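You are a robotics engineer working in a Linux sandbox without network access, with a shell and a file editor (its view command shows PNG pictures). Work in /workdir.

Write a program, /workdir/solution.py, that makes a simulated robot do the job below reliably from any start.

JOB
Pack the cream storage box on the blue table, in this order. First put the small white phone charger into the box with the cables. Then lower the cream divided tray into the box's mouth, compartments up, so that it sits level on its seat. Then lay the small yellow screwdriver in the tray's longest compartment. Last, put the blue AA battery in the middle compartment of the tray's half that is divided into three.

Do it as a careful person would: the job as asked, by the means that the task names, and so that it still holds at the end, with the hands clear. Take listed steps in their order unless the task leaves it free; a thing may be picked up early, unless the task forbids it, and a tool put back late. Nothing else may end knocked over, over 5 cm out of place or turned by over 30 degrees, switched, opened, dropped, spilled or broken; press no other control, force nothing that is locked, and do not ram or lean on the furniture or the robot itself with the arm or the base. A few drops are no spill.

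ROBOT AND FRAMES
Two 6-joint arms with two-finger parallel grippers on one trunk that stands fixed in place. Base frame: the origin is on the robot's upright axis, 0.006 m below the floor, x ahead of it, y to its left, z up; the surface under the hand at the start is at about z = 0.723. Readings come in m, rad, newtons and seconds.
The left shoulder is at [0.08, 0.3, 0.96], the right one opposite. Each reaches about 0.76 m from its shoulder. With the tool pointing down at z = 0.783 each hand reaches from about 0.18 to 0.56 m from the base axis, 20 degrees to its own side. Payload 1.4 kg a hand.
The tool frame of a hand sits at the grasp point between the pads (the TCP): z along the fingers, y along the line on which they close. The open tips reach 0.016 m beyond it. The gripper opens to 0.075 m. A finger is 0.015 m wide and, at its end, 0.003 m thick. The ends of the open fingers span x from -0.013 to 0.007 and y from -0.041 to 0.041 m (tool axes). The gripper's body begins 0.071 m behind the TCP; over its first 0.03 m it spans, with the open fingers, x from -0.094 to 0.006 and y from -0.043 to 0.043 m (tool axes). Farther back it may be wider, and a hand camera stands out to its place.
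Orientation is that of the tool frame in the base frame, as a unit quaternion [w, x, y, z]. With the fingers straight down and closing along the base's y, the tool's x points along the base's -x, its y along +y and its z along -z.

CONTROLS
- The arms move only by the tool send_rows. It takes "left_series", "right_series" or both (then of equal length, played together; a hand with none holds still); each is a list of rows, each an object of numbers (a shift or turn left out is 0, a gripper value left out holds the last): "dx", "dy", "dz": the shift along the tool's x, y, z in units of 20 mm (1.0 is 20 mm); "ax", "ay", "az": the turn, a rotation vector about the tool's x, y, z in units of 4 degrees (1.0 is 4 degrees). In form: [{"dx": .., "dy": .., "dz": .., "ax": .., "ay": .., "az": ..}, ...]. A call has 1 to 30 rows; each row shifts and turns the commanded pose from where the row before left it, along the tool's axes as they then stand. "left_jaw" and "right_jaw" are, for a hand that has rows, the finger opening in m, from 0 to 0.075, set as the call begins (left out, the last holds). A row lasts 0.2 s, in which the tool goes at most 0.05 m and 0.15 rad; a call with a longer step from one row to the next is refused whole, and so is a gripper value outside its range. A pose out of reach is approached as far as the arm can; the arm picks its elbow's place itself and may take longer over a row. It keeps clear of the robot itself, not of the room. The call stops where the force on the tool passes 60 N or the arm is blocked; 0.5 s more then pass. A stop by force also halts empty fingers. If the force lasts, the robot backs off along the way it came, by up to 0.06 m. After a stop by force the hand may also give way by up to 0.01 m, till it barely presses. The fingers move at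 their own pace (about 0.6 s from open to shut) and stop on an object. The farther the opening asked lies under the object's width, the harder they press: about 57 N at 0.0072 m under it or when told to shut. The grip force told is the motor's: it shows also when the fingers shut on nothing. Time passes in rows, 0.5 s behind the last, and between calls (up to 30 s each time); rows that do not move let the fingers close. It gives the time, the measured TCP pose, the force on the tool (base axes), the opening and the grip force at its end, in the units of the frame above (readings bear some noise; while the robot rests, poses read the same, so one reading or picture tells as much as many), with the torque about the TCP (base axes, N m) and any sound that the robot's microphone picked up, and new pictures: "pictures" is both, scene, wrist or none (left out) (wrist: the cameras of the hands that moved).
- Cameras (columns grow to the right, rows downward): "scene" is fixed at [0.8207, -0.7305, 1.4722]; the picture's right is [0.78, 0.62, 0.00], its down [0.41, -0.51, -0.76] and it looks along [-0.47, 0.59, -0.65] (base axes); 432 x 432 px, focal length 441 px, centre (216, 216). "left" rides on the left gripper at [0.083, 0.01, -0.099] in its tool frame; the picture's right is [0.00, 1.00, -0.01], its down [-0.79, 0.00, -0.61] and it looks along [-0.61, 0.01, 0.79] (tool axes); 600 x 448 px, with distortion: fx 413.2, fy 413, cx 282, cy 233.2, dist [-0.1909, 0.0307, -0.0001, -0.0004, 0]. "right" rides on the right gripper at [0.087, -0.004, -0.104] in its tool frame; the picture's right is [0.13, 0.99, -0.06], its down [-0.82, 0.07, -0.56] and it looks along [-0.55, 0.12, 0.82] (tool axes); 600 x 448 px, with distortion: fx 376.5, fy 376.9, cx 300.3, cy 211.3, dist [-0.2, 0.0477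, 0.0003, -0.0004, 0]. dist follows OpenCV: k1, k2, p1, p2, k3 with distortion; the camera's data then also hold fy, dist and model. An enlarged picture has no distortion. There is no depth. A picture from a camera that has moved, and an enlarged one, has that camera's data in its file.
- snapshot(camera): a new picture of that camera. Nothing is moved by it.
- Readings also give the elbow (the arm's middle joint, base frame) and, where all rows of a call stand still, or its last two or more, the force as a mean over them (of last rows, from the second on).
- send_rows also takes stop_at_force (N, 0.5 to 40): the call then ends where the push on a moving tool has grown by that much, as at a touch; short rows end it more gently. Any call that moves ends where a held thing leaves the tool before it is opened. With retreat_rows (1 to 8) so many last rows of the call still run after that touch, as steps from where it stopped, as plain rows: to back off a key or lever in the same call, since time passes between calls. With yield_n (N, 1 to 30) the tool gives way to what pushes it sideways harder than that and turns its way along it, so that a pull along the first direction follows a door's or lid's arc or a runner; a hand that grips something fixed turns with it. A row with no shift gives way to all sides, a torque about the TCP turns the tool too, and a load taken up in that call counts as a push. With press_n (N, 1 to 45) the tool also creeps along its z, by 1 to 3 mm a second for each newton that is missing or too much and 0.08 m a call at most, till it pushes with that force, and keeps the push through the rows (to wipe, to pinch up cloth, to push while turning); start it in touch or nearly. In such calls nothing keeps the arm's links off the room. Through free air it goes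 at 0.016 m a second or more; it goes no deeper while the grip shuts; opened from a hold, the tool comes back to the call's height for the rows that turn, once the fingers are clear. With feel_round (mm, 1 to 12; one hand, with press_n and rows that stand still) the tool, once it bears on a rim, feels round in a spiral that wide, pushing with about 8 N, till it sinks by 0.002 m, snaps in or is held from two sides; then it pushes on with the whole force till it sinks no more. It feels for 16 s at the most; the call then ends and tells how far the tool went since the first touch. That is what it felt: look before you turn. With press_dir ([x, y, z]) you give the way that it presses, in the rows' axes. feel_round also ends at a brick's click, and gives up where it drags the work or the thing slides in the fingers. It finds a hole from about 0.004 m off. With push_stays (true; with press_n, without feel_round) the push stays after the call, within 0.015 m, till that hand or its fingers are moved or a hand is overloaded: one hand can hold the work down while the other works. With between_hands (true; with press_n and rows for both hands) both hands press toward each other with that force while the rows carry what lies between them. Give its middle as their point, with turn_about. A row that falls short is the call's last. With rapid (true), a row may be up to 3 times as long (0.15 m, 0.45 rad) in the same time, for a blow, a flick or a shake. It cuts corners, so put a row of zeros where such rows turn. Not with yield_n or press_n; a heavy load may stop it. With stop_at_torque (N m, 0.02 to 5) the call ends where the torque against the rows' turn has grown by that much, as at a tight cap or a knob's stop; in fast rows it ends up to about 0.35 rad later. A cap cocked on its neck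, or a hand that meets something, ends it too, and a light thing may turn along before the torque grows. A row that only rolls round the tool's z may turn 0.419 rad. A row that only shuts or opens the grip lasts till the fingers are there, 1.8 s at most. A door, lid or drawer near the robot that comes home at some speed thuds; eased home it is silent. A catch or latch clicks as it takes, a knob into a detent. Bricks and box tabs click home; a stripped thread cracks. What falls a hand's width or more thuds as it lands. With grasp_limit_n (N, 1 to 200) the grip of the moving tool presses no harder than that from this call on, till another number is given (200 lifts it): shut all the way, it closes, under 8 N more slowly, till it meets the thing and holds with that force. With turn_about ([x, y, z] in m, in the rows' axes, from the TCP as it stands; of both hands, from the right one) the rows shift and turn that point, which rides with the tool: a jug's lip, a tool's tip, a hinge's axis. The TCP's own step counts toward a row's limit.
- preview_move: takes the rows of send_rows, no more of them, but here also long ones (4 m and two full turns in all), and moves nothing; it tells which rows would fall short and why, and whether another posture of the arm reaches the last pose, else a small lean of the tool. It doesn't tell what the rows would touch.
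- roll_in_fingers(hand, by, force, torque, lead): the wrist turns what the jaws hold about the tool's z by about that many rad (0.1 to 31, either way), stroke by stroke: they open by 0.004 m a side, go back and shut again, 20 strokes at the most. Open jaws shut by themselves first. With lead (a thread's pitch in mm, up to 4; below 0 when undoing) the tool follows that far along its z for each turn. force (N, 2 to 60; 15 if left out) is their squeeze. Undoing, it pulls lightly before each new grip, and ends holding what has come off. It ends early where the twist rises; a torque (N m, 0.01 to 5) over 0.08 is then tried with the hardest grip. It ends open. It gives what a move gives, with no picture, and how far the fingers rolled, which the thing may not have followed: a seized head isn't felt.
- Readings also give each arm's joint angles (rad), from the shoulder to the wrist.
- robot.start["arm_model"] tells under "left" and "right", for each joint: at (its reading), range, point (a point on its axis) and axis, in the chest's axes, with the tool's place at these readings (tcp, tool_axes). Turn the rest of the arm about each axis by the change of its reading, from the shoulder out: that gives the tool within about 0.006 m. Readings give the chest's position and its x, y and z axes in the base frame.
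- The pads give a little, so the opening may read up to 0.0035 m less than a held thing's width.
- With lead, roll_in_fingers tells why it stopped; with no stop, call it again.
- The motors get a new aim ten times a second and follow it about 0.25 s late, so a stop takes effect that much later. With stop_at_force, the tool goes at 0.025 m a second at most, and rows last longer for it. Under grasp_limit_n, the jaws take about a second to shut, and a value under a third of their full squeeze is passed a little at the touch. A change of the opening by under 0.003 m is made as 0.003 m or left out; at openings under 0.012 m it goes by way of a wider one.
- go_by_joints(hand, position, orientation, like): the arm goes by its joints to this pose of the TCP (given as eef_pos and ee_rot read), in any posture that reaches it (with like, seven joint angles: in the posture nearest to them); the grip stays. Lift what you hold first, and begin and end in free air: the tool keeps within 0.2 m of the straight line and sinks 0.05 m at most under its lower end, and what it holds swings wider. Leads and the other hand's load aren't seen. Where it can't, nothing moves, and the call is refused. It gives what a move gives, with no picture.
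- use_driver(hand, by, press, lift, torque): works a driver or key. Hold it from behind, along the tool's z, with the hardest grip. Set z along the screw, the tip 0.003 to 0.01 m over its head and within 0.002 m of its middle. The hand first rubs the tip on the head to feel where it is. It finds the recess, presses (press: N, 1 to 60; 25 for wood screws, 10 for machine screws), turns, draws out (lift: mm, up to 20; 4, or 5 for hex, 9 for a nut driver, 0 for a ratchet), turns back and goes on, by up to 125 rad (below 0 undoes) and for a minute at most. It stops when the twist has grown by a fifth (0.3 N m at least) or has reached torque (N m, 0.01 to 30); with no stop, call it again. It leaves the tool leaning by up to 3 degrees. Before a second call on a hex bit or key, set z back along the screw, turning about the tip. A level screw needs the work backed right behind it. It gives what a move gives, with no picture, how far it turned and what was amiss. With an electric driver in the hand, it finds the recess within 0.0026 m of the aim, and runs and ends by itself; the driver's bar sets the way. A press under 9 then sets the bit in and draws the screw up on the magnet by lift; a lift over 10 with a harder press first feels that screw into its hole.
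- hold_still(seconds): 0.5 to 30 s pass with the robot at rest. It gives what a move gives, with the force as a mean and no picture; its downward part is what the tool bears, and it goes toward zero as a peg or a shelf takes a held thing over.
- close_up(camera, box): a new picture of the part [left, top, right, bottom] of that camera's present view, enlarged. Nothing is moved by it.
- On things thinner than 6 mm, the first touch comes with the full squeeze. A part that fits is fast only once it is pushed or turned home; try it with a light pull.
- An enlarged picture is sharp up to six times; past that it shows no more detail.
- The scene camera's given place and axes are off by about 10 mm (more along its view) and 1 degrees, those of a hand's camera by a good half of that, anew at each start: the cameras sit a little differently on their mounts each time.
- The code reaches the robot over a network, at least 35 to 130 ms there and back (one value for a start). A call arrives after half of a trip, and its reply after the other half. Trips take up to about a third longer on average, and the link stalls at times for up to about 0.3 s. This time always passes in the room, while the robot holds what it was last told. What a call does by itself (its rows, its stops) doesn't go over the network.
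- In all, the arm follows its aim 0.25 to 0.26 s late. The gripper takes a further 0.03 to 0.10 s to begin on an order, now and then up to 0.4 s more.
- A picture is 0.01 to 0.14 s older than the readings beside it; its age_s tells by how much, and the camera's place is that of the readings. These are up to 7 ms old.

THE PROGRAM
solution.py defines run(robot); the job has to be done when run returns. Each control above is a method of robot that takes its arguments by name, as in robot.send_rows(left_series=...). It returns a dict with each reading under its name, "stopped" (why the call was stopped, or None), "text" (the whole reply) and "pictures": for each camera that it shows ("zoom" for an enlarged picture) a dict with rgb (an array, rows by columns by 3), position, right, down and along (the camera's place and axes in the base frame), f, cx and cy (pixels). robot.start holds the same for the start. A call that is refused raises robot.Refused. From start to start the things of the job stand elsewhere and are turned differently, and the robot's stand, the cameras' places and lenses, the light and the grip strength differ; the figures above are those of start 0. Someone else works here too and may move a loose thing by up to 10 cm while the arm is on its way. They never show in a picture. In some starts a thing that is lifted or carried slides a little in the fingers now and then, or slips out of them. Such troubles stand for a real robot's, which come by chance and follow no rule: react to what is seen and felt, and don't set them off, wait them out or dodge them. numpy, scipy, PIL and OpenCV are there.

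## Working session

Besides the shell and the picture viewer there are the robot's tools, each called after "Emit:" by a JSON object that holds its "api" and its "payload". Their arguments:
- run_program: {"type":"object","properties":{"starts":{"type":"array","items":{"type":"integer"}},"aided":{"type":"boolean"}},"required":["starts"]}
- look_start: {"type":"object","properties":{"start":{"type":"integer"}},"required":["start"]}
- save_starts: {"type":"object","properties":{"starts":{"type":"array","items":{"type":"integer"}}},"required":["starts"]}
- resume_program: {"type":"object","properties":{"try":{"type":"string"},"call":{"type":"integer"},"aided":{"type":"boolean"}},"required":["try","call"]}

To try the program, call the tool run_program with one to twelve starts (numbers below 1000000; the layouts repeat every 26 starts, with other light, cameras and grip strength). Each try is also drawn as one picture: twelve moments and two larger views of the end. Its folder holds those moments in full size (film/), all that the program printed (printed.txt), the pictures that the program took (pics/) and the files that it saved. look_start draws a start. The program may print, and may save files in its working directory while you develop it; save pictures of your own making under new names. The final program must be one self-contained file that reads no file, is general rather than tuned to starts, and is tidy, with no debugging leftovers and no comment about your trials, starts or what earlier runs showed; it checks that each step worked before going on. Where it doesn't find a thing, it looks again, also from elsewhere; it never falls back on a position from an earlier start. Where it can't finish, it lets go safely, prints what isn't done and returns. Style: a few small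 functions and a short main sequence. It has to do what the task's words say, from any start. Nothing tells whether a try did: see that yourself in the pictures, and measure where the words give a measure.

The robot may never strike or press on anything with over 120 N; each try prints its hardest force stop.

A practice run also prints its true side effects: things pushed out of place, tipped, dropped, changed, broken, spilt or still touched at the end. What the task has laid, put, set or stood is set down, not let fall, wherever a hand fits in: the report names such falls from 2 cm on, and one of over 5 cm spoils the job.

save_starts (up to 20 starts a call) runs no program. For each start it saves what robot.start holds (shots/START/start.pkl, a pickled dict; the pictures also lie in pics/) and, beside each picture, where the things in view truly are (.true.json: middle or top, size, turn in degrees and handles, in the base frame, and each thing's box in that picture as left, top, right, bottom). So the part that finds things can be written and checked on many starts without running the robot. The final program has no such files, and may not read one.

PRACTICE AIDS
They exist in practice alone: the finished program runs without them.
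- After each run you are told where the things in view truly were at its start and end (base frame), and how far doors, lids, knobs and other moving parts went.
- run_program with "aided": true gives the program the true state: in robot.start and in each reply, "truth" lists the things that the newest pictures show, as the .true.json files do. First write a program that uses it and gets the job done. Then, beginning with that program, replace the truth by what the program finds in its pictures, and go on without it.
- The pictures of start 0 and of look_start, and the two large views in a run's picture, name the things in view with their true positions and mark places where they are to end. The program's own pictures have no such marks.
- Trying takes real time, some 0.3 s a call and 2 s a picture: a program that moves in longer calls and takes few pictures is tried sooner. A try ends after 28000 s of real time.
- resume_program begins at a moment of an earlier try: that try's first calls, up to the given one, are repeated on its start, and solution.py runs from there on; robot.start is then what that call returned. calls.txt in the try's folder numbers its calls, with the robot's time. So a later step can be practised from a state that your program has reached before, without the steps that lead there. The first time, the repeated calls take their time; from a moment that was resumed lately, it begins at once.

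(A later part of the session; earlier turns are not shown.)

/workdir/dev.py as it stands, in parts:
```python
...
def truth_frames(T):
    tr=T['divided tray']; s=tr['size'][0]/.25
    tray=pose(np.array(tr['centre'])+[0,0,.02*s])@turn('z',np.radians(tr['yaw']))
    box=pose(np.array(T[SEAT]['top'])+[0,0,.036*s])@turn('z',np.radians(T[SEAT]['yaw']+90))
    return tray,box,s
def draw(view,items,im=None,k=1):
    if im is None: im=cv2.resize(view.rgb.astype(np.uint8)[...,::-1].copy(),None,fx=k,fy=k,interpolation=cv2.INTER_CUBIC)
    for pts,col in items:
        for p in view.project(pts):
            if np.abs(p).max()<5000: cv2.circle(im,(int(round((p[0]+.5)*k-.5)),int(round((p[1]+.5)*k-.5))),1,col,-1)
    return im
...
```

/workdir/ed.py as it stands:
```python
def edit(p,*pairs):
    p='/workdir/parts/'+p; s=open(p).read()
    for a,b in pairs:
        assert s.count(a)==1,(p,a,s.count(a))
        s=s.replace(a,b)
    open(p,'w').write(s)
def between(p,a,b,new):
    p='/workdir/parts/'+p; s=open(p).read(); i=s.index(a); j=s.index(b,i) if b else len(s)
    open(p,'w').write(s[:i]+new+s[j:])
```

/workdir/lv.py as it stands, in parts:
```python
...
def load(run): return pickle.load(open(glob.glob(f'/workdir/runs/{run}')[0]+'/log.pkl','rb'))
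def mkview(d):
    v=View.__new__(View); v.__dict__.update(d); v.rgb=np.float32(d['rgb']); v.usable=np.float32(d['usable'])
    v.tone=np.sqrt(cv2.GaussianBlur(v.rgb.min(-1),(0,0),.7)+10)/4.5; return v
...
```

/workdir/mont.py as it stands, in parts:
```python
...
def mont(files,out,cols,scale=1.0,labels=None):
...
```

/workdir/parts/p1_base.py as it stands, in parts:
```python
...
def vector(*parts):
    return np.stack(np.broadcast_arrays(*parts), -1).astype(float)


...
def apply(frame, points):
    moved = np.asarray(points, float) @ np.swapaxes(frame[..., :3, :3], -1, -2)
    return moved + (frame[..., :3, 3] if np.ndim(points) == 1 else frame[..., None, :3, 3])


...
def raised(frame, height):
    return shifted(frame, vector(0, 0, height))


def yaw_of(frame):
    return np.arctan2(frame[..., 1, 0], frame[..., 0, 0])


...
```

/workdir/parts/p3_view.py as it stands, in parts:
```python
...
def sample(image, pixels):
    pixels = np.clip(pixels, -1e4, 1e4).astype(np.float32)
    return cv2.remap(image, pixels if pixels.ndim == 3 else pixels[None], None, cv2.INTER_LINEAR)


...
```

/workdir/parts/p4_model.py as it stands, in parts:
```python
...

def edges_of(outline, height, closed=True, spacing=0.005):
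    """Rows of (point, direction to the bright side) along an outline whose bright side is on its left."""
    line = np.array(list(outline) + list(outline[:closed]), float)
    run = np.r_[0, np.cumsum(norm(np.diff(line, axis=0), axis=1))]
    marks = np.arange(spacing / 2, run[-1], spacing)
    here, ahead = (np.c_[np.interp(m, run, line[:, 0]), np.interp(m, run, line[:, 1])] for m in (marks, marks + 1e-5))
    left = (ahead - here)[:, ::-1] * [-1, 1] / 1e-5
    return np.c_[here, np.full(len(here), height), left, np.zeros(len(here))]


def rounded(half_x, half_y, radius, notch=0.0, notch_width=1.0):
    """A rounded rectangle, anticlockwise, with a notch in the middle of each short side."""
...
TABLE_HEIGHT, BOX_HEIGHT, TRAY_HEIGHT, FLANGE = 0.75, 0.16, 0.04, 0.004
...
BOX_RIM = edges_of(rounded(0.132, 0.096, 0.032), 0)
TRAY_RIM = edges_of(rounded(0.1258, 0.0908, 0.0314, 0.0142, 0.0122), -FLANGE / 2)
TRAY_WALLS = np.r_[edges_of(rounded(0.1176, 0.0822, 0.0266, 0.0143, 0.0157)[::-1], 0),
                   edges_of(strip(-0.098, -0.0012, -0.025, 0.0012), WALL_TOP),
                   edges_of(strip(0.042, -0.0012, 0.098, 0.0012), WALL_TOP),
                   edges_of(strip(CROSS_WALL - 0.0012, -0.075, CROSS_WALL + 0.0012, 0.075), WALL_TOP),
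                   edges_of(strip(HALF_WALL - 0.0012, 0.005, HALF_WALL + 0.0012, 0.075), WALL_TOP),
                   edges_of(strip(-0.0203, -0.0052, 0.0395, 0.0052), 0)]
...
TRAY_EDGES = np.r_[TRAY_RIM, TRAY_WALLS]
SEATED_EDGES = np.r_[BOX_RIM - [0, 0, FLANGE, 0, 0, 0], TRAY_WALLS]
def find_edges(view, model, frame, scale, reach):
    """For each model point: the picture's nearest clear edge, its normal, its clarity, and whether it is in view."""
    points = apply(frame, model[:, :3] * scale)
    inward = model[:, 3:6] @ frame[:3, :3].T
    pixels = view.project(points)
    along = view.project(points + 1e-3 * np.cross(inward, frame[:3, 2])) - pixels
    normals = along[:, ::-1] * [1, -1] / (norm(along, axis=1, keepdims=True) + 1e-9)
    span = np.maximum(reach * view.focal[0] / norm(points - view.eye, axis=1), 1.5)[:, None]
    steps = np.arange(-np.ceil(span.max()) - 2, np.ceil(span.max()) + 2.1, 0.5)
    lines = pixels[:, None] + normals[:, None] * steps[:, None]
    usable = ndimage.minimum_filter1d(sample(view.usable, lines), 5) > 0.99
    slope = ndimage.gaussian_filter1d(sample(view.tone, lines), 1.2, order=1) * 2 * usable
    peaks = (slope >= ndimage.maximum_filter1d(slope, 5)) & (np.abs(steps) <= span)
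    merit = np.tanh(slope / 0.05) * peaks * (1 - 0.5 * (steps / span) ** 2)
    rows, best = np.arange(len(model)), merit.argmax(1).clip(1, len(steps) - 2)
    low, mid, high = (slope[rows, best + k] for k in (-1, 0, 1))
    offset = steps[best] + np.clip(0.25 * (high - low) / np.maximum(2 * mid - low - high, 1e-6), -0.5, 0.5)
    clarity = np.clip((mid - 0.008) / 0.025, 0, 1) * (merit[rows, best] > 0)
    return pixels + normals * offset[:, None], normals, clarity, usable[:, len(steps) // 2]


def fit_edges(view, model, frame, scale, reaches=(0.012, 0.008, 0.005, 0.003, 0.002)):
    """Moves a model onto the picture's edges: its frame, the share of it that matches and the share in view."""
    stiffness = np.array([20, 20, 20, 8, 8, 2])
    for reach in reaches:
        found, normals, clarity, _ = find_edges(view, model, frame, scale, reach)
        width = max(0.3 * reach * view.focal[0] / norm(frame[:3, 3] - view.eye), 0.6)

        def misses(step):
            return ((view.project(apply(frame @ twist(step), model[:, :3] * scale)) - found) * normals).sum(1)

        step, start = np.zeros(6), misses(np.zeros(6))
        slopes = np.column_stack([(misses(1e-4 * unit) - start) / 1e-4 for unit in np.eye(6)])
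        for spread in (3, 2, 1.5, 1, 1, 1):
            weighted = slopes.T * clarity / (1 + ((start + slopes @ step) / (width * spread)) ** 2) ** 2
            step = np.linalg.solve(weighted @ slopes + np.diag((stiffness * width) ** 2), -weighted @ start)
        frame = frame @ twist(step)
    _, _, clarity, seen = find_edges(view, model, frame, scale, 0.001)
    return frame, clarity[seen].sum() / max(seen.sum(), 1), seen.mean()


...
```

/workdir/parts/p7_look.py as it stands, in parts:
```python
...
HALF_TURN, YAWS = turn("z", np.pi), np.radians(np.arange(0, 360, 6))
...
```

Emit:
{"api": "run_program", "payload": {"starts": [12,18,19,21,23,25], "aided": true}}

```text
start 12: the program ran to its end; ended at 357 s after 205 calls; force stops 0; side effects: none; picture: runs/013_start12/film.png
truly, at the start (base frame, m): phone charger middle [0.515, -0.277, 0.798], turned 61.0 degrees; divided tray middle [0.588, 0.272, 0.808], turned -16.0 degrees; tray seat in the storage box's mouth top [0.567, -0.071, 0.916], turned -3.0 degrees; small screwdriver middle [0.718, -0.341, 0.793], turned 63.0 degrees; long tray compartment top [0.609, 0.222, 0.79], turned -16.0 degrees; aa battery middle [0.615, -0.265, 0.795], turned -120.0 degrees; middle tray compartment top [0.608, 0.31, 0.79], turned -16.0 degrees; hot air blower middle [0.57, 0.012, 0.851], turned -4.0 degrees; blower cord middle [0.589, 0.017, 0.855]; coiled cable jack middle [0.501, -0.082, 0.873], turned 15.0 degrees; storage box middle [0.567, -0.071, 0.87], turned -3.0 degrees; coiled black cable middle [0.54, -0.084, 0.872]; thin black cable middle [0.534, -0.101, 0.86]; monitor power adapter middle [0.52, -0.109, 0.84], turned 89.0 degrees; grey cable middle [0.519, -0.159, 0.855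]; black audio cable middle [0.528, -0.163, 0.862]
truly, at the end (base frame, m): divided tray middle [0.567, -0.069, 0.937], turned -93.0 degrees; tray seat in the storage box's mouth top [0.567, -0.069, 0.916], turned -3.0 degrees; small screwdriver middle [0.527, -0.097, 0.925], turned 100.0 degrees; long tray compartment top [0.524, -0.102, 0.919], turned -93.0 degrees; aa battery middle [0.593, -0.1, 0.927], turned -133.0 degrees; middle tray compartment top [0.608, -0.08, 0.919], turned -93.0 degrees
truly, parts that move: blower switch slides from 0 (shut) to 9 (open) mm: -0 at the start, -0 to -0 on the way, -0 at the end
The box is packed.
cpu 40 looks 43

start 18: the program ran to its end; ended at 318 s after 177 calls; force stops 0; side effects: none; picture: runs/013_start18/film.png
truly, at the start (base frame, m): phone charger middle [0.415, -0.243, 0.812], turned 20.0 degrees; divided tray middle [0.447, 0.323, 0.822], turned -56.0 degrees; tray seat in the storage box's mouth top [0.465, -0.037, 0.931], turned -170.0 degrees; small screwdriver middle [0.491, -0.306, 0.807], turned -62.0 degrees; long tray compartment top [0.432, 0.271, 0.804], turned -56.0 degrees; aa battery middle [0.478, -0.386, 0.808], turned -67.0 degrees; middle tray compartment top [0.487, 0.34, 0.804], turned -56.0 degrees; blower cord middle [0.463, -0.126, 0.882]; hot air blower middle [0.477, -0.118, 0.869], turned -165.0 degrees; blower plug middle [0.424, -0.077, 0.871], turned -24.0 degrees; black audio cable middle [0.483, 0.063, 0.877]; grey cable USB plug middle [0.461, 0.052, 0.882], turned 103.0 degrees; modem middle [0.483, -0.071, 0.821], turned -80.0 degrees; grey cable middle [0.492, 0.061, 0.869]; thin cable USB plug middle [0.484, 0.049, 0.874], turned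 39.0 degrees; storage box middle [0.465, -0.037, 0.885], turned -170.0 degrees
truly, at the end (base frame, m): divided tray middle [0.464, -0.038, 0.952], turned -81.0 degrees; tray seat in the storage box's mouth top [0.464, -0.038, 0.931], turned -171.0 degrees; small screwdriver middle [0.43, -0.082, 0.94], turned -66.0 degrees; long tray compartment top [0.428, -0.079, 0.934], turned -81.0 degrees; aa battery middle [0.501, -0.037, 0.941], turned -12.0 degrees; middle tray compartment top [0.507, -0.039, 0.934], turned -81.0 degrees
truly, parts that move: blower switch slides from 0 (shut) to 9 (open) mm: -0 at the start, -0 to -0 on the way, -0 at the end
The box is packed.
cpu 39 looks 35

start 19: the program ran to its end; ended at 354 s after 193 calls; force stops 0; side effects: none; picture: runs/013_start19/film.png
truly, at the start (base frame, m): phone charger middle [0.446, -0.323, 0.792], turned 72.0 degrees; divided tray middle [0.467, 0.283, 0.801], turned 179.0 degrees; tray seat in the storage box's mouth top [0.463, -0.012, 0.909], turned 104.0 degrees; small screwdriver middle [0.577, -0.302, 0.787], turned 157.0 degrees; long tray compartment top [0.434, 0.325, 0.783], turned 179.0 degrees; aa battery middle [0.488, -0.232, 0.788], turned 174.0 degrees; middle tray compartment top [0.458, 0.241, 0.783], turned 179.0 degrees; hot air blower middle [0.385, -0.031, 0.848], turned 109.0 degrees; coiled black cable middle [0.484, -0.034, 0.866]; blower cord middle [0.376, -0.018, 0.861]; laptop power adapter middle [0.509, 0.033, 0.864], turned 14.0 degrees; storage box middle [0.463, -0.012, 0.864], turned 104.0 degrees; wide paint brush middle [0.707, -0.291, 0.789], turned -90.0 degrees; storage box lid middle [0.762, 0.314, 0.807], turned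 -93.0 degrees; right lid latch middle [0.755, 0.152, 0.794], turned to 86.6 degrees (shut 0.0, open 100.0); lid carry handle middle [0.803, 0.312, 0.82], turned to -0.0 degrees (shut 0.0, open 180.0)
truly, at the end (base frame, m): divided tray middle [0.464, -0.013, 0.93], turned -166.0 degrees; small screwdriver middle [0.41, 0.011, 0.919], turned -169.0 degrees; long tray compartment top [0.42, 0.019, 0.912], turned -166.0 degrees; aa battery middle [0.473, -0.059, 0.92], turned -45.0 degrees; middle tray compartment top [0.466, -0.055, 0.912], turned -166.0 degrees
truly, parts that move: right lid latch turns from 0 (shut) to 100 (open) degrees: 86.6 at the start, 86.6 to 86.6 on the way, 86.6 at the end; lid carry handle turns from 0 (shut) to 180 (open) degrees: -0 at the start, -0 to -0 on the way, -0 at the end; left lid latch turns from 0 (shut) to 100 (open) degrees: 0.1 at the start, 0.1 to 0.1 on the way, 0.1 at the end; blower switch slides from 0 (shut) to 9 (open) mm: -0 at the start, -0 to -0 on the way, -0 at the end
The box is packed.
cpu 38 looks 34

start 21: the program ran to its end; ended at 397 s after 225 calls; force stops 0; side effects: none; picture: runs/013_start21/film.png
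truly, at the start (base frame, m): phone charger middle [0.338, -0.106, 0.73], turned 71.0 degrees; divided tray middle [0.432, 0.374, 0.739], turned 173.0 degrees; tray seat in the storage box's mouth top [0.466, 0.012, 0.839], turned -1.0 degrees; small screwdriver middle [0.521, -0.226, 0.725], turned 46.0 degrees; long tray compartment top [0.405, 0.416, 0.723], turned 173.0 degrees; aa battery middle [0.415, -0.273, 0.726], turned 148.0 degrees; middle tray compartment top [0.419, 0.337, 0.723], turned 173.0 degrees; black audio cable middle [0.434, -0.075, 0.79]; grey cable USB plug middle [0.455, -0.069, 0.794], turned -88.0 degrees; first audio cable jack middle [0.441, -0.03, 0.797], turned -62.0 degrees; thin cable jack middle [0.47, -0.037, 0.788], turned -174.0 degrees; laptop power adapter middle [0.495, -0.04, 0.797], turned -92.0 degrees; wide paint brush middle [0.643, -0.258, 0.727], turned -90.0 degrees; thin black cable middle [0.437, -0.017, 0.787]; router power adapter middle [0.484, -0.028, 0.768], turned 90.0 degrees; storage box middle [0.466, 0.012, 0.797], turned -1.0 degrees
truly, at the end (base frame, m): divided tray middle [0.466, 0.012, 0.858], turned 89.0 degrees; tray seat in the storage box's mouth top [0.467, 0.011, 0.839], turned -1.0 degrees; small screwdriver middle [0.523, 0.045, 0.847], turned 95.0 degrees; long tray compartment top [0.505, 0.043, 0.842], turned 89.0 degrees
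truly, parts that move: lid carry handle turns from 0 (shut) to 180 (open) degrees: -0 at the start, -0 to -0 on the way, -0 at the end; left lid latch turns from 0 (shut) to 100 (open) degrees: 0 at the start, 0 to 0 on the way, 0 at the end; blower switch slides from 0 (shut) to 9 (open) mm: -0 at the start, -0 to -0 on the way, 0 at the end; right lid latch turns from 0 (shut) to 100 (open) degrees: 93.3 at the start, 93.3 to 93.3 on the way, 93.3 at the end
Setback: the charger is not between the fingers
The box is packed.
cpu 38 looks 41

start 23: the program ran to its end; ended at 315 s after 182 calls; force stops 0; side effects: none; picture: runs/013_start23/film.png
truly, at the start (base frame, m): phone charger middle [0.287, -0.465, 0.806], turned -110.0 degrees; divided tray middle [0.472, 0.256, 0.815], turned -53.0 degrees; tray seat in the storage box's mouth top [0.414, -0.16, 0.925], turned 34.0 degrees; small screwdriver middle [0.491, -0.49, 0.8], turned 141.0 degrees; long tray compartment top [0.459, 0.203, 0.797], turned -53.0 degrees; aa battery middle [0.321, -0.375, 0.802], turned -129.0 degrees; middle tray compartment top [0.51, 0.274, 0.797], turned -53.0 degrees; coiled black cable middle [0.4, -0.187, 0.881]; laptop power adapter middle [0.472, -0.188, 0.879], turned -57.0 degrees; storage box middle [0.414, -0.16, 0.879], turned 34.0 degrees; modem middle [0.383, -0.137, 0.815], turned 124.0 degrees; wide paint brush middle [0.642, -0.437, 0.803], turned -96.0 degrees; hot air blower middle [0.369, -0.092, 0.862], turned 38.0 degrees; blower plug middle [0.435, -0.106, 0.865], turned 179.0 degrees; blower cord middle [0.379, -0.079, 0.876]; left lid latch middle [0.762, 0.319, 0.807], turned to 0.2 degrees (shut 0.0, open 100.0)
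truly, at the end (base frame, m): divided tray middle [0.412, -0.159, 0.946], turned -56.0 degrees; tray seat in the storage box's mouth top [0.414, -0.16, 0.925], turned 34.0 degrees; small screwdriver middle [0.391, -0.212, 0.934], turned 133.0 degrees; long tray compartment top [0.397, -0.212, 0.928], turned -56.0 degrees; aa battery middle [0.456, -0.135, 0.936], turned 127.0 degrees; middle tray compartment top [0.452, -0.143, 0.928], turned -56.0 degrees; storage box middle [0.414, -0.16, 0.879], turned 34.0 degrees
truly, parts that move: left lid latch turns from 0 (shut) to 100 (open) degrees: 0.2 at the start, 0.2 to 0.2 on the way, 0.2 at the end; blower switch slides from 0 (shut) to 9 (open) mm: -0 at the start, -0 to -0 on the way, -0 at the end; right lid latch turns from 0 (shut) to 100 (open) degrees: 96 at the start, 96 to 96 on the way, 96 at the end
The box is packed.
cpu 38 looks 36

start 25: the program ran to its end; ended at 610 s after 245 calls; force stops 0; side effects: none; picture: runs/013_start25/film.png
truly, at the start (base frame, m): phone charger middle [0.355, -0.371, 0.82], turned 174.0 degrees; divided tray middle [0.458, 0.203, 0.829], turned 5.0 degrees; tray seat in the storage box's mouth top [0.403, -0.137, 0.941], turned -13.0 degrees; small screwdriver middle [0.555, -0.48, 0.814], turned 93.0 degrees; long tray compartment top [0.498, 0.163, 0.811], turned 5.0 degrees; aa battery middle [0.401, -0.421, 0.816], turned -109.0 degrees; middle tray compartment top [0.463, 0.247, 0.811], turned 5.0 degrees; laptop power adapter middle [0.422, -0.2, 0.895], turned -104.0 degrees; router power adapter middle [0.413, -0.184, 0.862], turned 78.0 degrees; black audio cable middle [0.347, -0.224, 0.886]; blower plug middle [0.458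, -0.115, 0.881], turned 132.0 degrees; storage box middle [0.403, -0.137, 0.894], turned -13.0 degrees; thin black cable middle [0.364, -0.162, 0.883]; coiled black cable middle [0.373, -0.145, 0.896]; wide paint brush middle [0.662, -0.443, 0.817], turned -96.0 degrees; modem middle [0.399, -0.098, 0.829], turned 77.0 degrees
truly, at the end (base frame, m): phone charger middle [0.355, -0.371, 0.82], turned 174.0 degrees; divided tray middle [0.458, 0.203, 0.829], turned 5.0 degrees; tray seat in the storage box's mouth top [0.403, -0.137, 0.941], turned -13.0 degrees; small screwdriver middle [0.555, -0.48, 0.814], turned 93.0 degrees; long tray compartment top [0.498, 0.163, 0.811], turned 5.0 degrees; aa battery middle [0.401, -0.421, 0.816], turned -109.0 degrees; middle tray compartment top [0.463, 0.247, 0.811], turned 5.0 degrees; black audio cable middle [0.347, -0.224, 0.886]; first audio cable jack middle [0.365, -0.176, 0.895], turned -74.0 degrees; laptop power adapter middle [0.422, -0.2, 0.895], turned -104.0 degrees; thin cable jack middle [0.395, -0.192, 0.884], turned 173.0 degrees; thin black cable middle [0.364, -0.162, 0.883]; coiled black cable middle [0.373, -0.145, 0.896]; router power adapter middle [0.413, -0.184, 0.862], turned 78.0 degrees; storage box middle [0.403, -0.137, 0.894], turned -13.0 degrees; blower cord middle [0.44, -0.054, 0.891]
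truly, parts that move: blower switch slides from 0 (shut) to 10 (open) mm: -0 at the start, -0 to -0 on the way, -0 at the end
Setback: the tray is not in sight
Setback: the tray is not in sight
Setback: the tray is not in sight
Setback: the tray is not in sight
Setback: the tray is not in sight
Setback: the tray is not in sight
Setback: the tray is not in sight
Not done: find the box and the tray; put the charger into the box; seat the tray; lay the screwdriver in the tray; put the battery in the tray
cpu 155 looks 114
```

```bash
cd /workdir; python sm.py '013_start1*' '013_start2[13]'; python lv.py 013_start25 0:62 | cut -c1-120; python lv.py 013_start25 pics 0:50; ls runs/013_start21 runs/013_start21/film
```

```text
013_start12 s1.043/1.051/true1.040 b3.0 s0.9 c4.2 c4.2 c1.0 62Gct38c5 c2.3 c2.1 72Gct41c16 c3.5 78Gct22c13 c2.6 84Gct39c8 c2.9 z788 probe-5 probe-34 c-0.7 158Gt[-42 -28 -17 h90 t45]c6 <163tray q0.73/0.75> <175tray q0.48/0.57> L84:9/1 L64:6/1 L49:6/2 L60:5/1 L50:2/0 L14:3/0 SEAT0..2 s0.8 236Gst41c15 s1.1 z786 s1.9 <262tray q0.77/0.64> s-1.7 b1.4 287Gbt38c9 b2.5 b2.4 z788 b-1.1 | maxlag 22@250 | charger top-seat -21 tilt 15
013_start18 s1.065/1.060/true1.052 c1.1 s0.9 b5.5 53Gct17c5 c1.8 z801 c1.5 <78box q1.00/0.20> probe-22 c0.8 115Gt[-43 -29 -17 h90 t35]c5 <119tray q0.78/0.76> <132tray q0.69/0.62> L91:9/1 L73:6/0 L62:2/0 L45:2/1 L18:4/0 SEAT0..2 s0.8 189Gst12c0 s0.6 b3.1 z801 s0.7 <216tray q0.78/0.49> s-1.7 b1.1 245Gbt12c2 b1.8 z801 b2.0 b-0.9 | maxlag 23@103 | charger top-seat -12 tilt 30
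013_start19 s1.044/1.037/true1.044 c1.3 s1.4 b3.4 48Gct0c0 c1.1 z779 c3.1 probe-3 probe-33 c0.7 123Gt[-42 -28 -17 h90 t40]c5 <128tray q0.75/0.67> <141tray q0.56/0.60> L94:10/5 L73:7/1 L57:1/0 L45:3/1 L13:5/2 SEAT-1..0 s1.1 197Gst25c1 s1.9 z781 s1.0 s-0.7 b1.3 251Gbt0c0 b2.9 z779 b2.6 b-0.1 | maxlag 22@176 | charger top-seat -19 tilt 14
013_start21 s0.961/0.960/true0.964 b1.3 s1.3 c1.0 54Gct44c34 c1.1 z715 c3.4 **77 the charger is not between the fingers** c1.3 84Gct41c18 c5.2 c1.2 z717 c3.6 <114box q1.00/0.20> probe-11 probe1 probe-35 c0.2 181Gt[10 0 -14 h180 t20]c1 L88:9/3 L74:5/1 L57:1/0 L47:1/0 L17:2/0 SEAT-1..1 s1.2 255Gst12c1 s0.9 z719 s1.0 s-0.9 b1.2 304Gbt0c0 b1.4 z719 b4.3 b0.3 | maxlag 33@108 | charger top-seat -24 tilt 52
013_start23 s1.055/1.058/true1.056 c1.7 b1.0 47Gct0c0 c1.0 z794 c0.9 <74box q1.00/0.29> probe-34 c-0.6 109Gt[-67 0 -17 h-0 t30]c9 <127tray q0.67/0.57> <140tray q0.71/0.61> L92:11/2 <145tray q0.76/0.61> L74:1/0 <150tray q0.77/0.60> L58:1/1 L46:1/0 L20:2/0 SEAT2..3 s0.8 185Gst12c0 s1.6 z795 s1.3 s-1.8 b1.0 235Gbt12c0 b1.5 253Gbt0c0 b1.5 z794 b1.4 <279tray q0.92/0.30> b-0.3 | maxlag 22@292 | charger top-seat -32 tilt 4

2 LOOK r [411 -129 1173 h-97 t37]  box [407 -129 985 y-103 t2.1] q0.95 seen0.85 s1.080
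4 level [-1.334  1.484  0.   ] [ 0.073 -0.101  0.011] [ 4.723 -2.587 -5.586]
7 LOOK r [344 -169 1175 h-105 t37]  box [405 -137 985 y76 t0.6] q0.96 seen0.83 s1.080
9 level [-1.618  1.341 -0.   ] [-0.011 -0.028  0.022] [ 4.727 -2.365 -5.488]
13 LOOK r [307 -172 1153 h125 t39]  box [403 -131 977 y-103 t1.5] q0.97 seen0.80 s1.080
15 level [-2.016  1.936 -0.   ] [-0.339  0.544 -0.271] [ 4.726 -2.304 -5.858]
18 LOOK l [418 274 1063 h-97 t31]  tray [462 204 849 y7 t2.2] q0.74 seen0.70 s1.080
22 LOOK l [352 411 1076 h-88 t30]  tray [515 223 786 y95 t16.0] q0.45 seen0.51 s1.040
26 LOOK l [509 195 1071 h-125 t34]  tray [460 201 855 y7 t1.3] q0.74 seen0.72 s1.060
30 LOOK l [328 158 1067 h-126 t30]  tray [459 207 848 y7 t2.2] q0.73 seen0.63 s1.080
34 LOOK l [352 219 1032 h-86 t45]  tray [458 207 856 y7 t1.4] q0.73 seen0.76 s1.060
38 LOOK l [276 328 1024 h-69 t47]  tray [456 302 848 y4 t1.3] q0.40 seen0.75 s1.080
42 LOOK l [441 156 1042 h-95 t45]  tray [459 201 854 y6 t1.8] q0.52 seen0.84 s1.060
46 LOOK l [250 140 1024 h-113 t45]  tray [460 207 850 y6 t1.5] q0.73 seen0.69 s1.080
50 LOOK l [354 327 1040 h-65 t25]  tray [461 209 853 y7 t0.8] q0.81 seen0.81 s1.060
52 level [ 0.605  0.365 -0.   ] [-0.006  0.04   0.018] [-10.362  -1.784  10.251]
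55 LOOK l [361 254 1035 h-72 t23]  tray [460 206 846 y7 t1.5] q0.66 seen0.89 s1.080
59 LOOK l [281 492 1048 h-51 t14]  tray [466 209 847 y8 t0.6] q0.85 seen0.76 s1.080
61 level [0.522 0.926 0.   ] [-0.369 -0.327 -0.054] [-10.362  -1.784  10.251]
runs/013_start21:
calls.txt
film
film.png
log.pkl
pics
printed.txt
solution.py

runs/013_start21/film:
00_0s.png
01_30s.png
02_64s.png
03_87s.png
04_103s.png
05_126s.png
06_163s.png
07_194s.png
08_232s.png
09_276s.png
10_345s.png
11_397s.png
```

View /workdir/v/a.png

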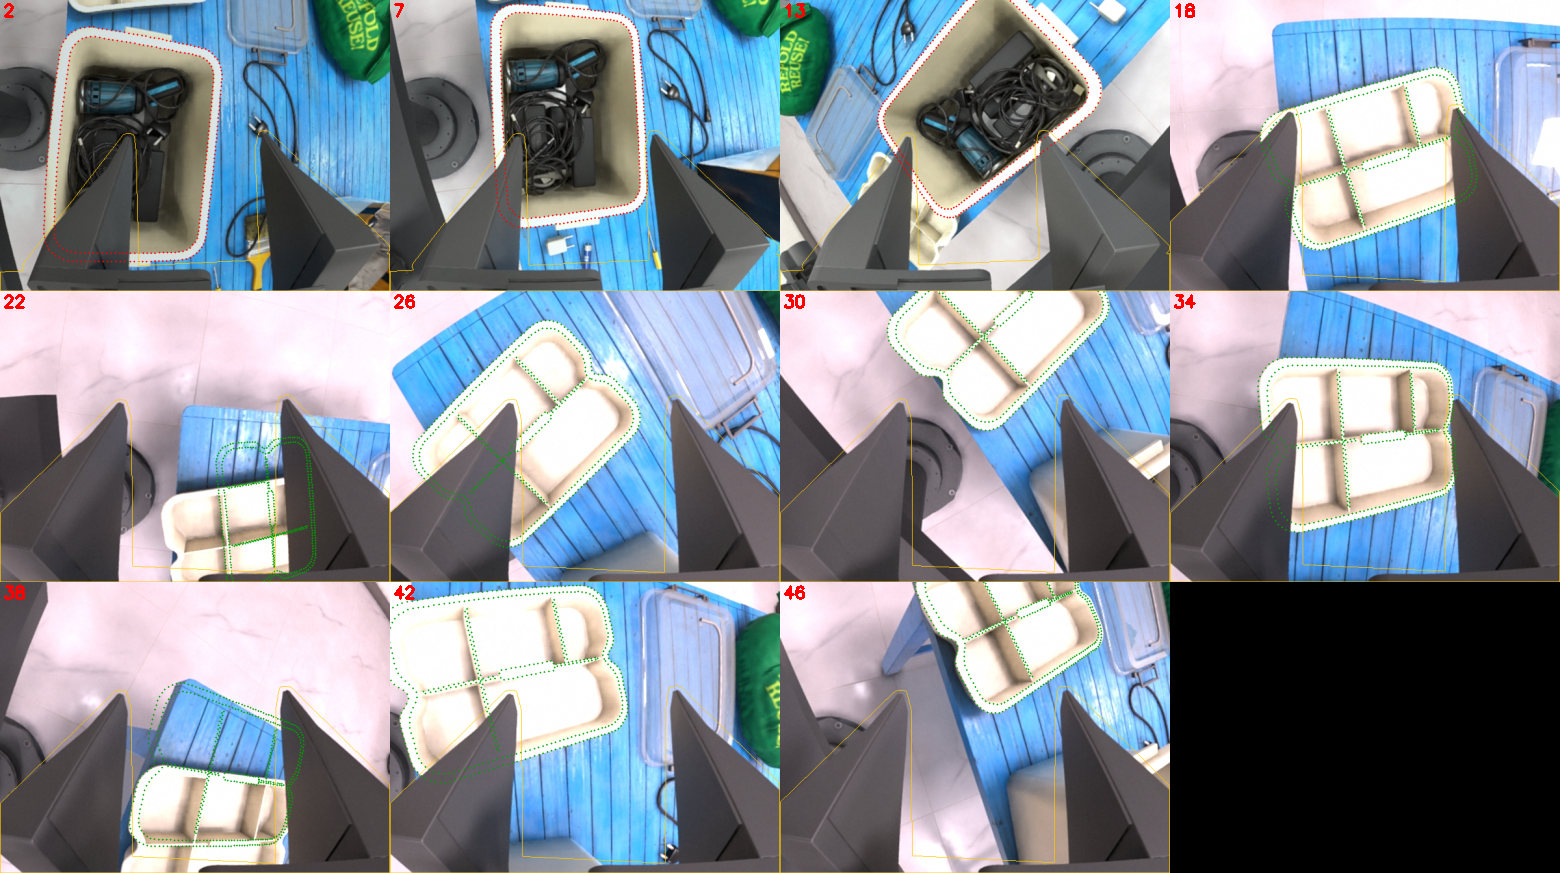

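View /workdir/runs/013_start21/film.png

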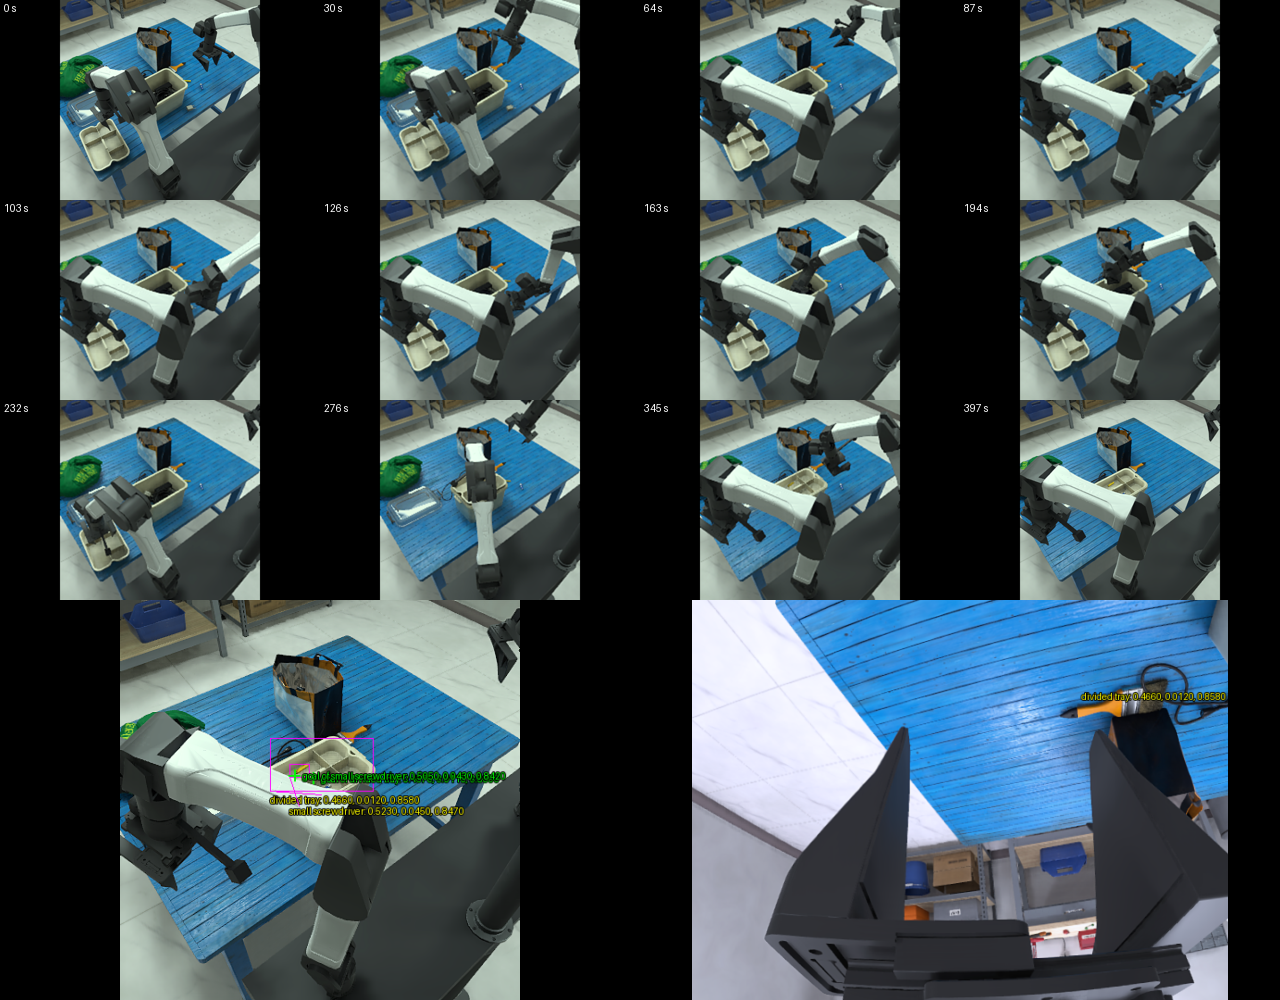

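```bash
cd /workdir && python - <<'EOF'
from ed import *
edit('p4_model.py',
('''def edges_of(outline, height, closed=True, spacing=0.005):
    """Rows of (point, direction to the bright side) along an outline whose bright side is on its left."""
    line = np.array(list(outline) + list(outline[:closed]), float)
    run = np.r_[0, np.cumsum(norm(np.diff(line, axis=0), axis=1))]
    marks = np.arange(spacing / 2, run[-1], spacing)
    here, ahead = (np.c_[np.interp(m, run, line[:, 0]), np.interp(m, run, line[:, 1])] for m in (marks, marks + 1e-5))
    left = (ahead - here)[:, ::-1] * [-1, 1] / 1e-5
    return np.c_[here, np.full(len(here), height), left, np.zeros(len(here))]
''','''def edges_of(outline, height, lip=0.0):
    """Rows of (point, direction to the bright side, depth of the lip) round an outline that is bright on its left."""
    loop = np.r_[outline, outline[:1]] @ [1, 1j]
    run = np.r_[0, np.cumsum(np.abs(np.diff(loop)))]
    here, ahead = (np.interp(np.arange(0.0025, run[-1], 0.005) + lead, run, loop) for lead in (0, 1e-5))
    left = 1j * (ahead - here) / 1e-5
    return vector(here.real, here.imag, height, left.real, left.imag, 0, lip)
'''),
("TRAY_RIM = edges_of(rounded(0.1258, 0.0908, 0.0314, 0.0142, 0.0122), -FLANGE / 2)","TRAY_RIM = edges_of(rounded(0.125, 0.090, 0.0306, 0.0142, 0.0122), 0, FLANGE)"),
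('''    stiffness = np.array([20, 20, 20, 8, 8, 2])
''','''    stiffness, model = np.array([20, 20, 20, 8, 8, 2]), model.copy()
    lip_shows = ((apply(inv(frame), view.eye) - model[:, :3] * scale) * model[:, 3:6]).sum(1) < 0
    model[:, 2] -= lip_shows * model[:, 6]
'''),
('''    return pixels + normals * offset[:, None], normals, clarity, usable[:, len(steps) // 2]
''','''    burnt_out = (sample(view.rgb, pixels - 2.5 * normals)[0].min(-1) > 235) & (clarity < 1)
    return pixels + normals * offset[:, None], normals, clarity, usable[:, len(steps) // 2] & ~burnt_out
'''))
EOF
cat > t16.py <<'EOF'
from lv import *
from multiprocessing import Pool
def rim(lip,g=0,z=0): return np.r_[edges_of(rounded(0.125+g, 0.090+g, 0.0306+g, 0.0142, 0.0122), z, lip),TRAY_WALLS]
M={'old':rim(0),'R2':rim(0,.0008,-.002),'l3':rim(.003),'l4':rim(.004),'l3g':rim(.003,.0003),'W':TRAY_WALLS}
def one(r):
    N=load(r[5:]); T={}; o={k:[] for k in M}; c={k:[] for k in M}
    for i,n in enumerate(N):
        if n[0]=='look':
            v=n[2]; who=n[1]
            if n[6] is not None:
                t=n[6]; T.update({x['name']:x for x in (t['things'] if isinstance(t,dict) else t)})
        if n[0]=='sight':
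            F,sc=n[2],n[5]
            if who=='left' and n[1]=='tray' and n[3]>.47 and n[4]>.4 and i<200:
                V=mkview(v)
                for k in M: c[k].append(fit_edges(V,M[k],F,sc)[1:])
        if n[0]=='lined' and n[1]<0.07:
            tray,box,s=truth_frames(T)
            seat=raised(box,.004*s)
            if abs(yaw_of(inv(seat)@tray))>1.5: seat=seat@HALF_TURN
            myseat=F@inv(n[2]); V=mkview(v)
            for k in M:
                G,q,se=fit_edges(V,M[k],F,sc)
                o[k].append(np.r_[(tray-seat@inv(myseat)@G)[:3,3]*1000,q,se])
    return r,o,c
with Pool(2) as p: res=p.map(one,sorted(glob.glob('runs/0[01][0139]_start*/log.pkl') and [r for r in glob.glob('runs/0[01][0139]_start*') if r>'runs/008']))
for k in M:
    A=np.vstack([o[k] for r,o,c in res if o[k]]); C=np.vstack([c[k] for r,o,c in res if c[k] and 'start25' not in r]); D=np.vstack([c[k] for r,o,c in res if 'start25' in r])
    print(k,A.mean(0).round(2),A.std(0)[:3].round(2),A.min(0)[3:].round(2),'left',np.percentile(C[:,0],[2,10,25,50]).round(2),'25:',np.percentile(D,[10,50],axis=0).round(2).tolist())
EOF
OMP_NUM_THREADS=1 python t16.py; python - <<'EOF'
from lv import *
N=load('013_start21'); n=[n for n in N if n[0]=='look'][-1]; t=n[6]
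print([(x['name'],x.get('centre',x.get('top'))) for x in (t['things'] if isinstance(t,dict) else t) if 'batt' in x['name'] or 'middle' in x['name']])
EOF
```

```text
Traceback (most recent call last):
  File "/workdir/t16.py", line 1, in <module>
    from lv import *
  File "/workdir/lv.py", line 2, in <module>
    from dev import *
  File "/workdir/dev.py", line 2, in <module>
    for _f in sorted(glob.glob('/workdir/parts/p*.py')): exec(compile(open(_f).read(),_f,'exec'))
                                                         ~~~~^^^^^^^^^^^^^^^^^^^^^^^^^^^^^^^^^^^^
  File "/workdir/parts/p4_model.py", line 40, in <module>
    SEATED_EDGES = np.r_[BOX_RIM - [0, 0, FLANGE, 0, 0, 0], TRAY_WALLS]
                         ~~~~~~~~^~~~~~~~~~~~~~~~~~~~~~~~~
ValueError: operands could not be broadcast together with shapes (171,7) (6,) 
Traceback (most recent call last):
  File "<stdin>", line 1, in <module>
  File "/workdir/lv.py", line 2, in <module>
    from dev import *
  File "/workdir/dev.py", line 2, in <module>
    for _f in sorted(glob.glob('/workdir/parts/p*.py')): exec(compile(open(_f).read(),_f,'exec'))
                                                         ~~~~^^^^^^^^^^^^^^^^^^^^^^^^^^^^^^^^^^^^
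  File "/workdir/parts/p4_model.py", line 40, in <module>
    SEATED_EDGES = np.r_[BOX_RIM - [0, 0, FLANGE, 0, 0, 0], TRAY_WALLS]
                         ~~~~~~~~^~~~~~~~~~~~~~~~~~~~~~~~~
ValueError: operands could not be broadcast together with shapes (171,7) (6,) 
```

```bash
cd /workdir && python - <<'EOF'
from ed import *
edit('p4_model.py',("BOX_RIM - [0, 0, FLANGE, 0, 0, 0]","BOX_RIM - [0, 0, FLANGE, 0, 0, 0, 0]"))
EOF
OMP_NUM_THREADS=1 python t16.py; python - <<'EOF'
from lv import *
N=load('013_start21'); n=[n for n in N if n[0]=='look'][-1]; t=n[6]
print([(x['name'],x.get('centre',x.get('top'))) for x in (t['things'] if isinstance(t,dict) else t) if 'batt' in x['name'] or 'middle' in x['name']])
EOF
```

```text
old [ 1.22  2.18 -2.31  0.92  0.62] [0.75 1.05 1.46] [0.83 0.34] left [0.73 0.9  0.93 0.96] 25: [[0.88, 0.5], [0.95, 0.56]]
R2 [-0.19  0.58 -0.13  0.93  0.63] [0.72 1.02 1.33] [0.77 0.35] left [0.59 0.73 0.87 0.96] 25: [[0.84, 0.49], [0.92, 0.57]]
l3 [ 0.58  1.3  -1.26  0.93  0.62] [0.6  0.95 1.17] [0.79 0.34] left [0.68 0.87 0.93 0.96] 25: [[0.9, 0.5], [0.97, 0.57]]
l4 [ 0.34  1.02 -0.9   0.93  0.62] [0.61 1.01 1.17] [0.78 0.34] left [0.68 0.86 0.93 0.96] 25: [[0.88, 0.5], [0.96, 0.58]]
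l3g [ 0.26  0.89 -0.67  0.93  0.62] [0.63 0.98 1.23] [0.77 0.35] left [0.66 0.87 0.92 0.97] 25: [[0.92, 0.51], [0.98, 0.58]]
W [ 0.27  1.01 -0.7   0.92  0.62] [0.61 1.22 1.33] [0.86 0.31] left [0.71 0.88 0.92 0.95] 25: [[0.84, 0.44], [0.92, 0.57]]
[('aa battery', [0.423, 0.025, 0.848]), ('middle tray compartment', [0.427, 0.021, 0.842])]
```

```bash
cd /workdir && python - <<'EOF'
from ed import *
edit('p4_model.py',("rounded(0.125, 0.090, 0.0306, 0.0142, 0.0122), 0, FLANGE)","rounded(0.1253, 0.0903, 0.031, 0.0142, 0.0122), 0, lip=0.0032)"))
from lv import *
ims=[];lab=[]
for r,I in (('013_start12',(163,175,262)),('013_start19',(128,141)),('013_start23',(127,140,150))):
    N=load(r)
    for i in I:
        v=mkview(N[i-1][2]); n=N[i]; M=TRAY_EDGES if i!=262 else SEATED_EDGES
        F,q,se=fit_edges(v,M,n[2],n[5])
        m=M.copy(); m[:,2]-=(((apply(inv(F),v.eye)-m[:,:3]*n[5])*m[:,3:6]).sum(1)<0)*m[:,6]
        _,_,cl,seen=find_edges(v,m,F,n[5],.001); P=apply(F,m[:,:3]*n[5])
        ims.append(draw(v,[(P[seen&(cl>.5)],(0,160,0)),(P[seen&(cl<=.5)],(0,0,255))])); lab.append('%s %d %.2f'%(r[9:],i,q))
mont(ims,'v/a.png',3,.85,lab)
EOF
```

```text
(no output)
```

View /workdir/v/a.png

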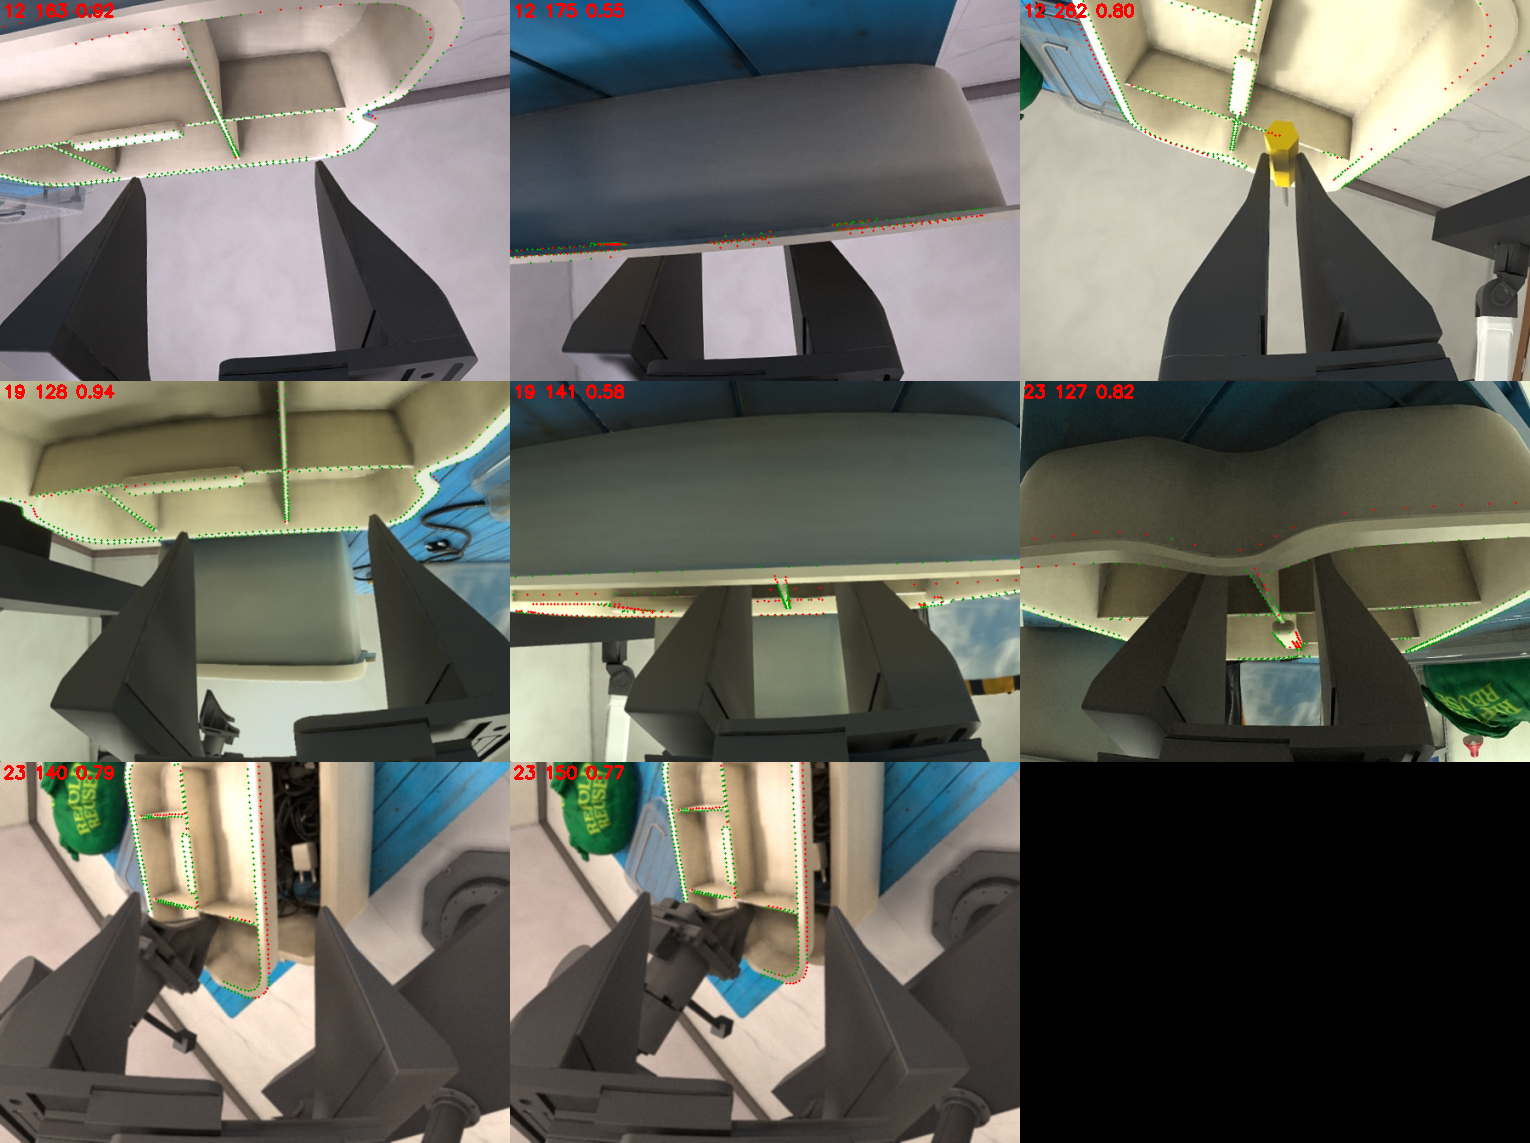

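```bash
cd /workdir && python lv.py 013_start21 52:114 m | cut -c1-105 | grep -v " 1r " ; python lv.py 013_start21 pics 52:114; python lv.py 013_start12 58:104 | cut -c1-105
```

```text
  charger 1.0[342 -99 732 y-110 t0.0]
53 place charger [-0.006  0.022  0.013  1.611 -0.034  0.106] 3.035
54 grasp charger [338 -100 747 h46 t44] 33.84
55 r 28r [340 -97 810 h46 t44] lag [1.5 2.5 2.8] 0.4 o75.0 t75  
57 LOOK r [340 -97 810 h46 t44]  charger 6.3[341 -92 732 y-20 t0.0]
59 r 20r [282 -94 925 h125 t31] lag [-1.5 -2.   1. ] 0.8 o75.0 t81  
61 LOOK r [282 -94 925 h125 t31]  charger 1.1[337 -105 732 y-110 t0.0]
63 r 20r [335 -104 811 h46 t44] lag [1.  2.1 3.2] 0.4 o75.0 t87  
64 r 4r [334 -108 776 h46 t44] lag [1.1 0.5 3.6] 0.5 o51.9 t89  
73 touch 0.7153 0.7207
75 LOOK r [333 -107 742 h46 t45]  charger 3.4[341 -95 726 y-106 t0.0]
77 setback the charger is not between the fingers
78 r 6r [331 -110 800 h46 t44] lag [-2.4 -3.8 -2.1] 0.8 o51.9 t98  
79 r 20r [278 -100 924 h125 t31] lag [-0.5 -1.6 -1.1] 0.9 o75.0 t103  
81 LOOK r [278 -100 924 h125 t31]  charger 1.3[338 -105 732 y-112 t0.0]
83 place charger [-0.006  0.022  0.013  1.611 -0.034  0.106] 3.035
84 grasp charger [335 -108 745 h68 t41] 18.03
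85 r 19r [336 -107 811 h68 t42] lag [1.  0.2 5.7] 0.5 o75.0 t109  
87 LOOK r [336 -107 811 h68 t42]  charger 5.2[339 -94 732 y174 t0.0]
89 r 19r [281 -102 926 h125 t30] lag [-2.3 -0.7 -0.4] 0.7 o75.0 t114  
91 LOOK r [281 -102 926 h125 t30]  charger 1.2[337 -106 732 y-110 t0.0]
93 r 19r [337 -107 808 h70 t42] lag [1.3 1.3 3.1] 0.4 o75.0 t120  
94 r 4r [336 -109 773 h70 t41] lag [1.6 0.3 3. ] 0.3 o51.9 t122  
103 touch 0.7171 0.7207
105 LOOK r [335 -108 741 h70 t42]  charger 3.6[335 -98 728 y-114 t0.0]
107 r 4r [329 -106 739 h70 t42] lag [-7.3  1.9 16.7] 2.6 o34.8 t131  
108 r 4r [355 -92 744 h69 t46] lag [19.  15.8 22.4] 6.1 o25.3 t132  
109 r 7r [351 -94 800 h69 t45] lag [-3.7 -2.8 -4. ] 1.0 o25.3 t134  
110 place charger [ 0.02  -0.008  0.002 -3.6   -0.09   0.194] 2.977
111 r 15r [493 43 963 h65 t47] lag [-3.3 -2.9  0.9] 0.6 o24.2 t138  
113 LOOK r [493 43 963 h65 t47]

59 LOOK r [387 -374 971 h44 t5]  charger 1.0[519 -277 793 y-118 t0.0]
62 grasp charger [517 -279 800 h62 t38] 5.364
65 LOOK r [520 -282 867 h62 t38]  charger 2.3[520 -263 793 y-120 t0.0]
69 LOOK r [520 -267 861 h60 t38]  charger 2.1[522 -262 793 y54 t0.0]
72 grasp charger [521 -265 807 h54 t41] 15.88
75 LOOK r [522 -266 873 h54 t41]  charger 3.5[526 -258 793 y142 t0.0]
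78 grasp charger [526 -260 807 h-46 t22] 13.41
81 LOOK r [525 -261 865 h-46 t21]  charger 2.6[524 -270 793 y58 t0.0]
84 grasp charger [523 -273 803 h66 t39] 7.625
88 LOOK r [525 -276 869 h66 t39]  charger 2.9[520 -260 793 y56 t0.0]
100 touch 0.7879 0.7822
102 LOOK r [518 -262 809 h64 t39]  charger 6.4[520 -265 799 y50 t0.0]
```

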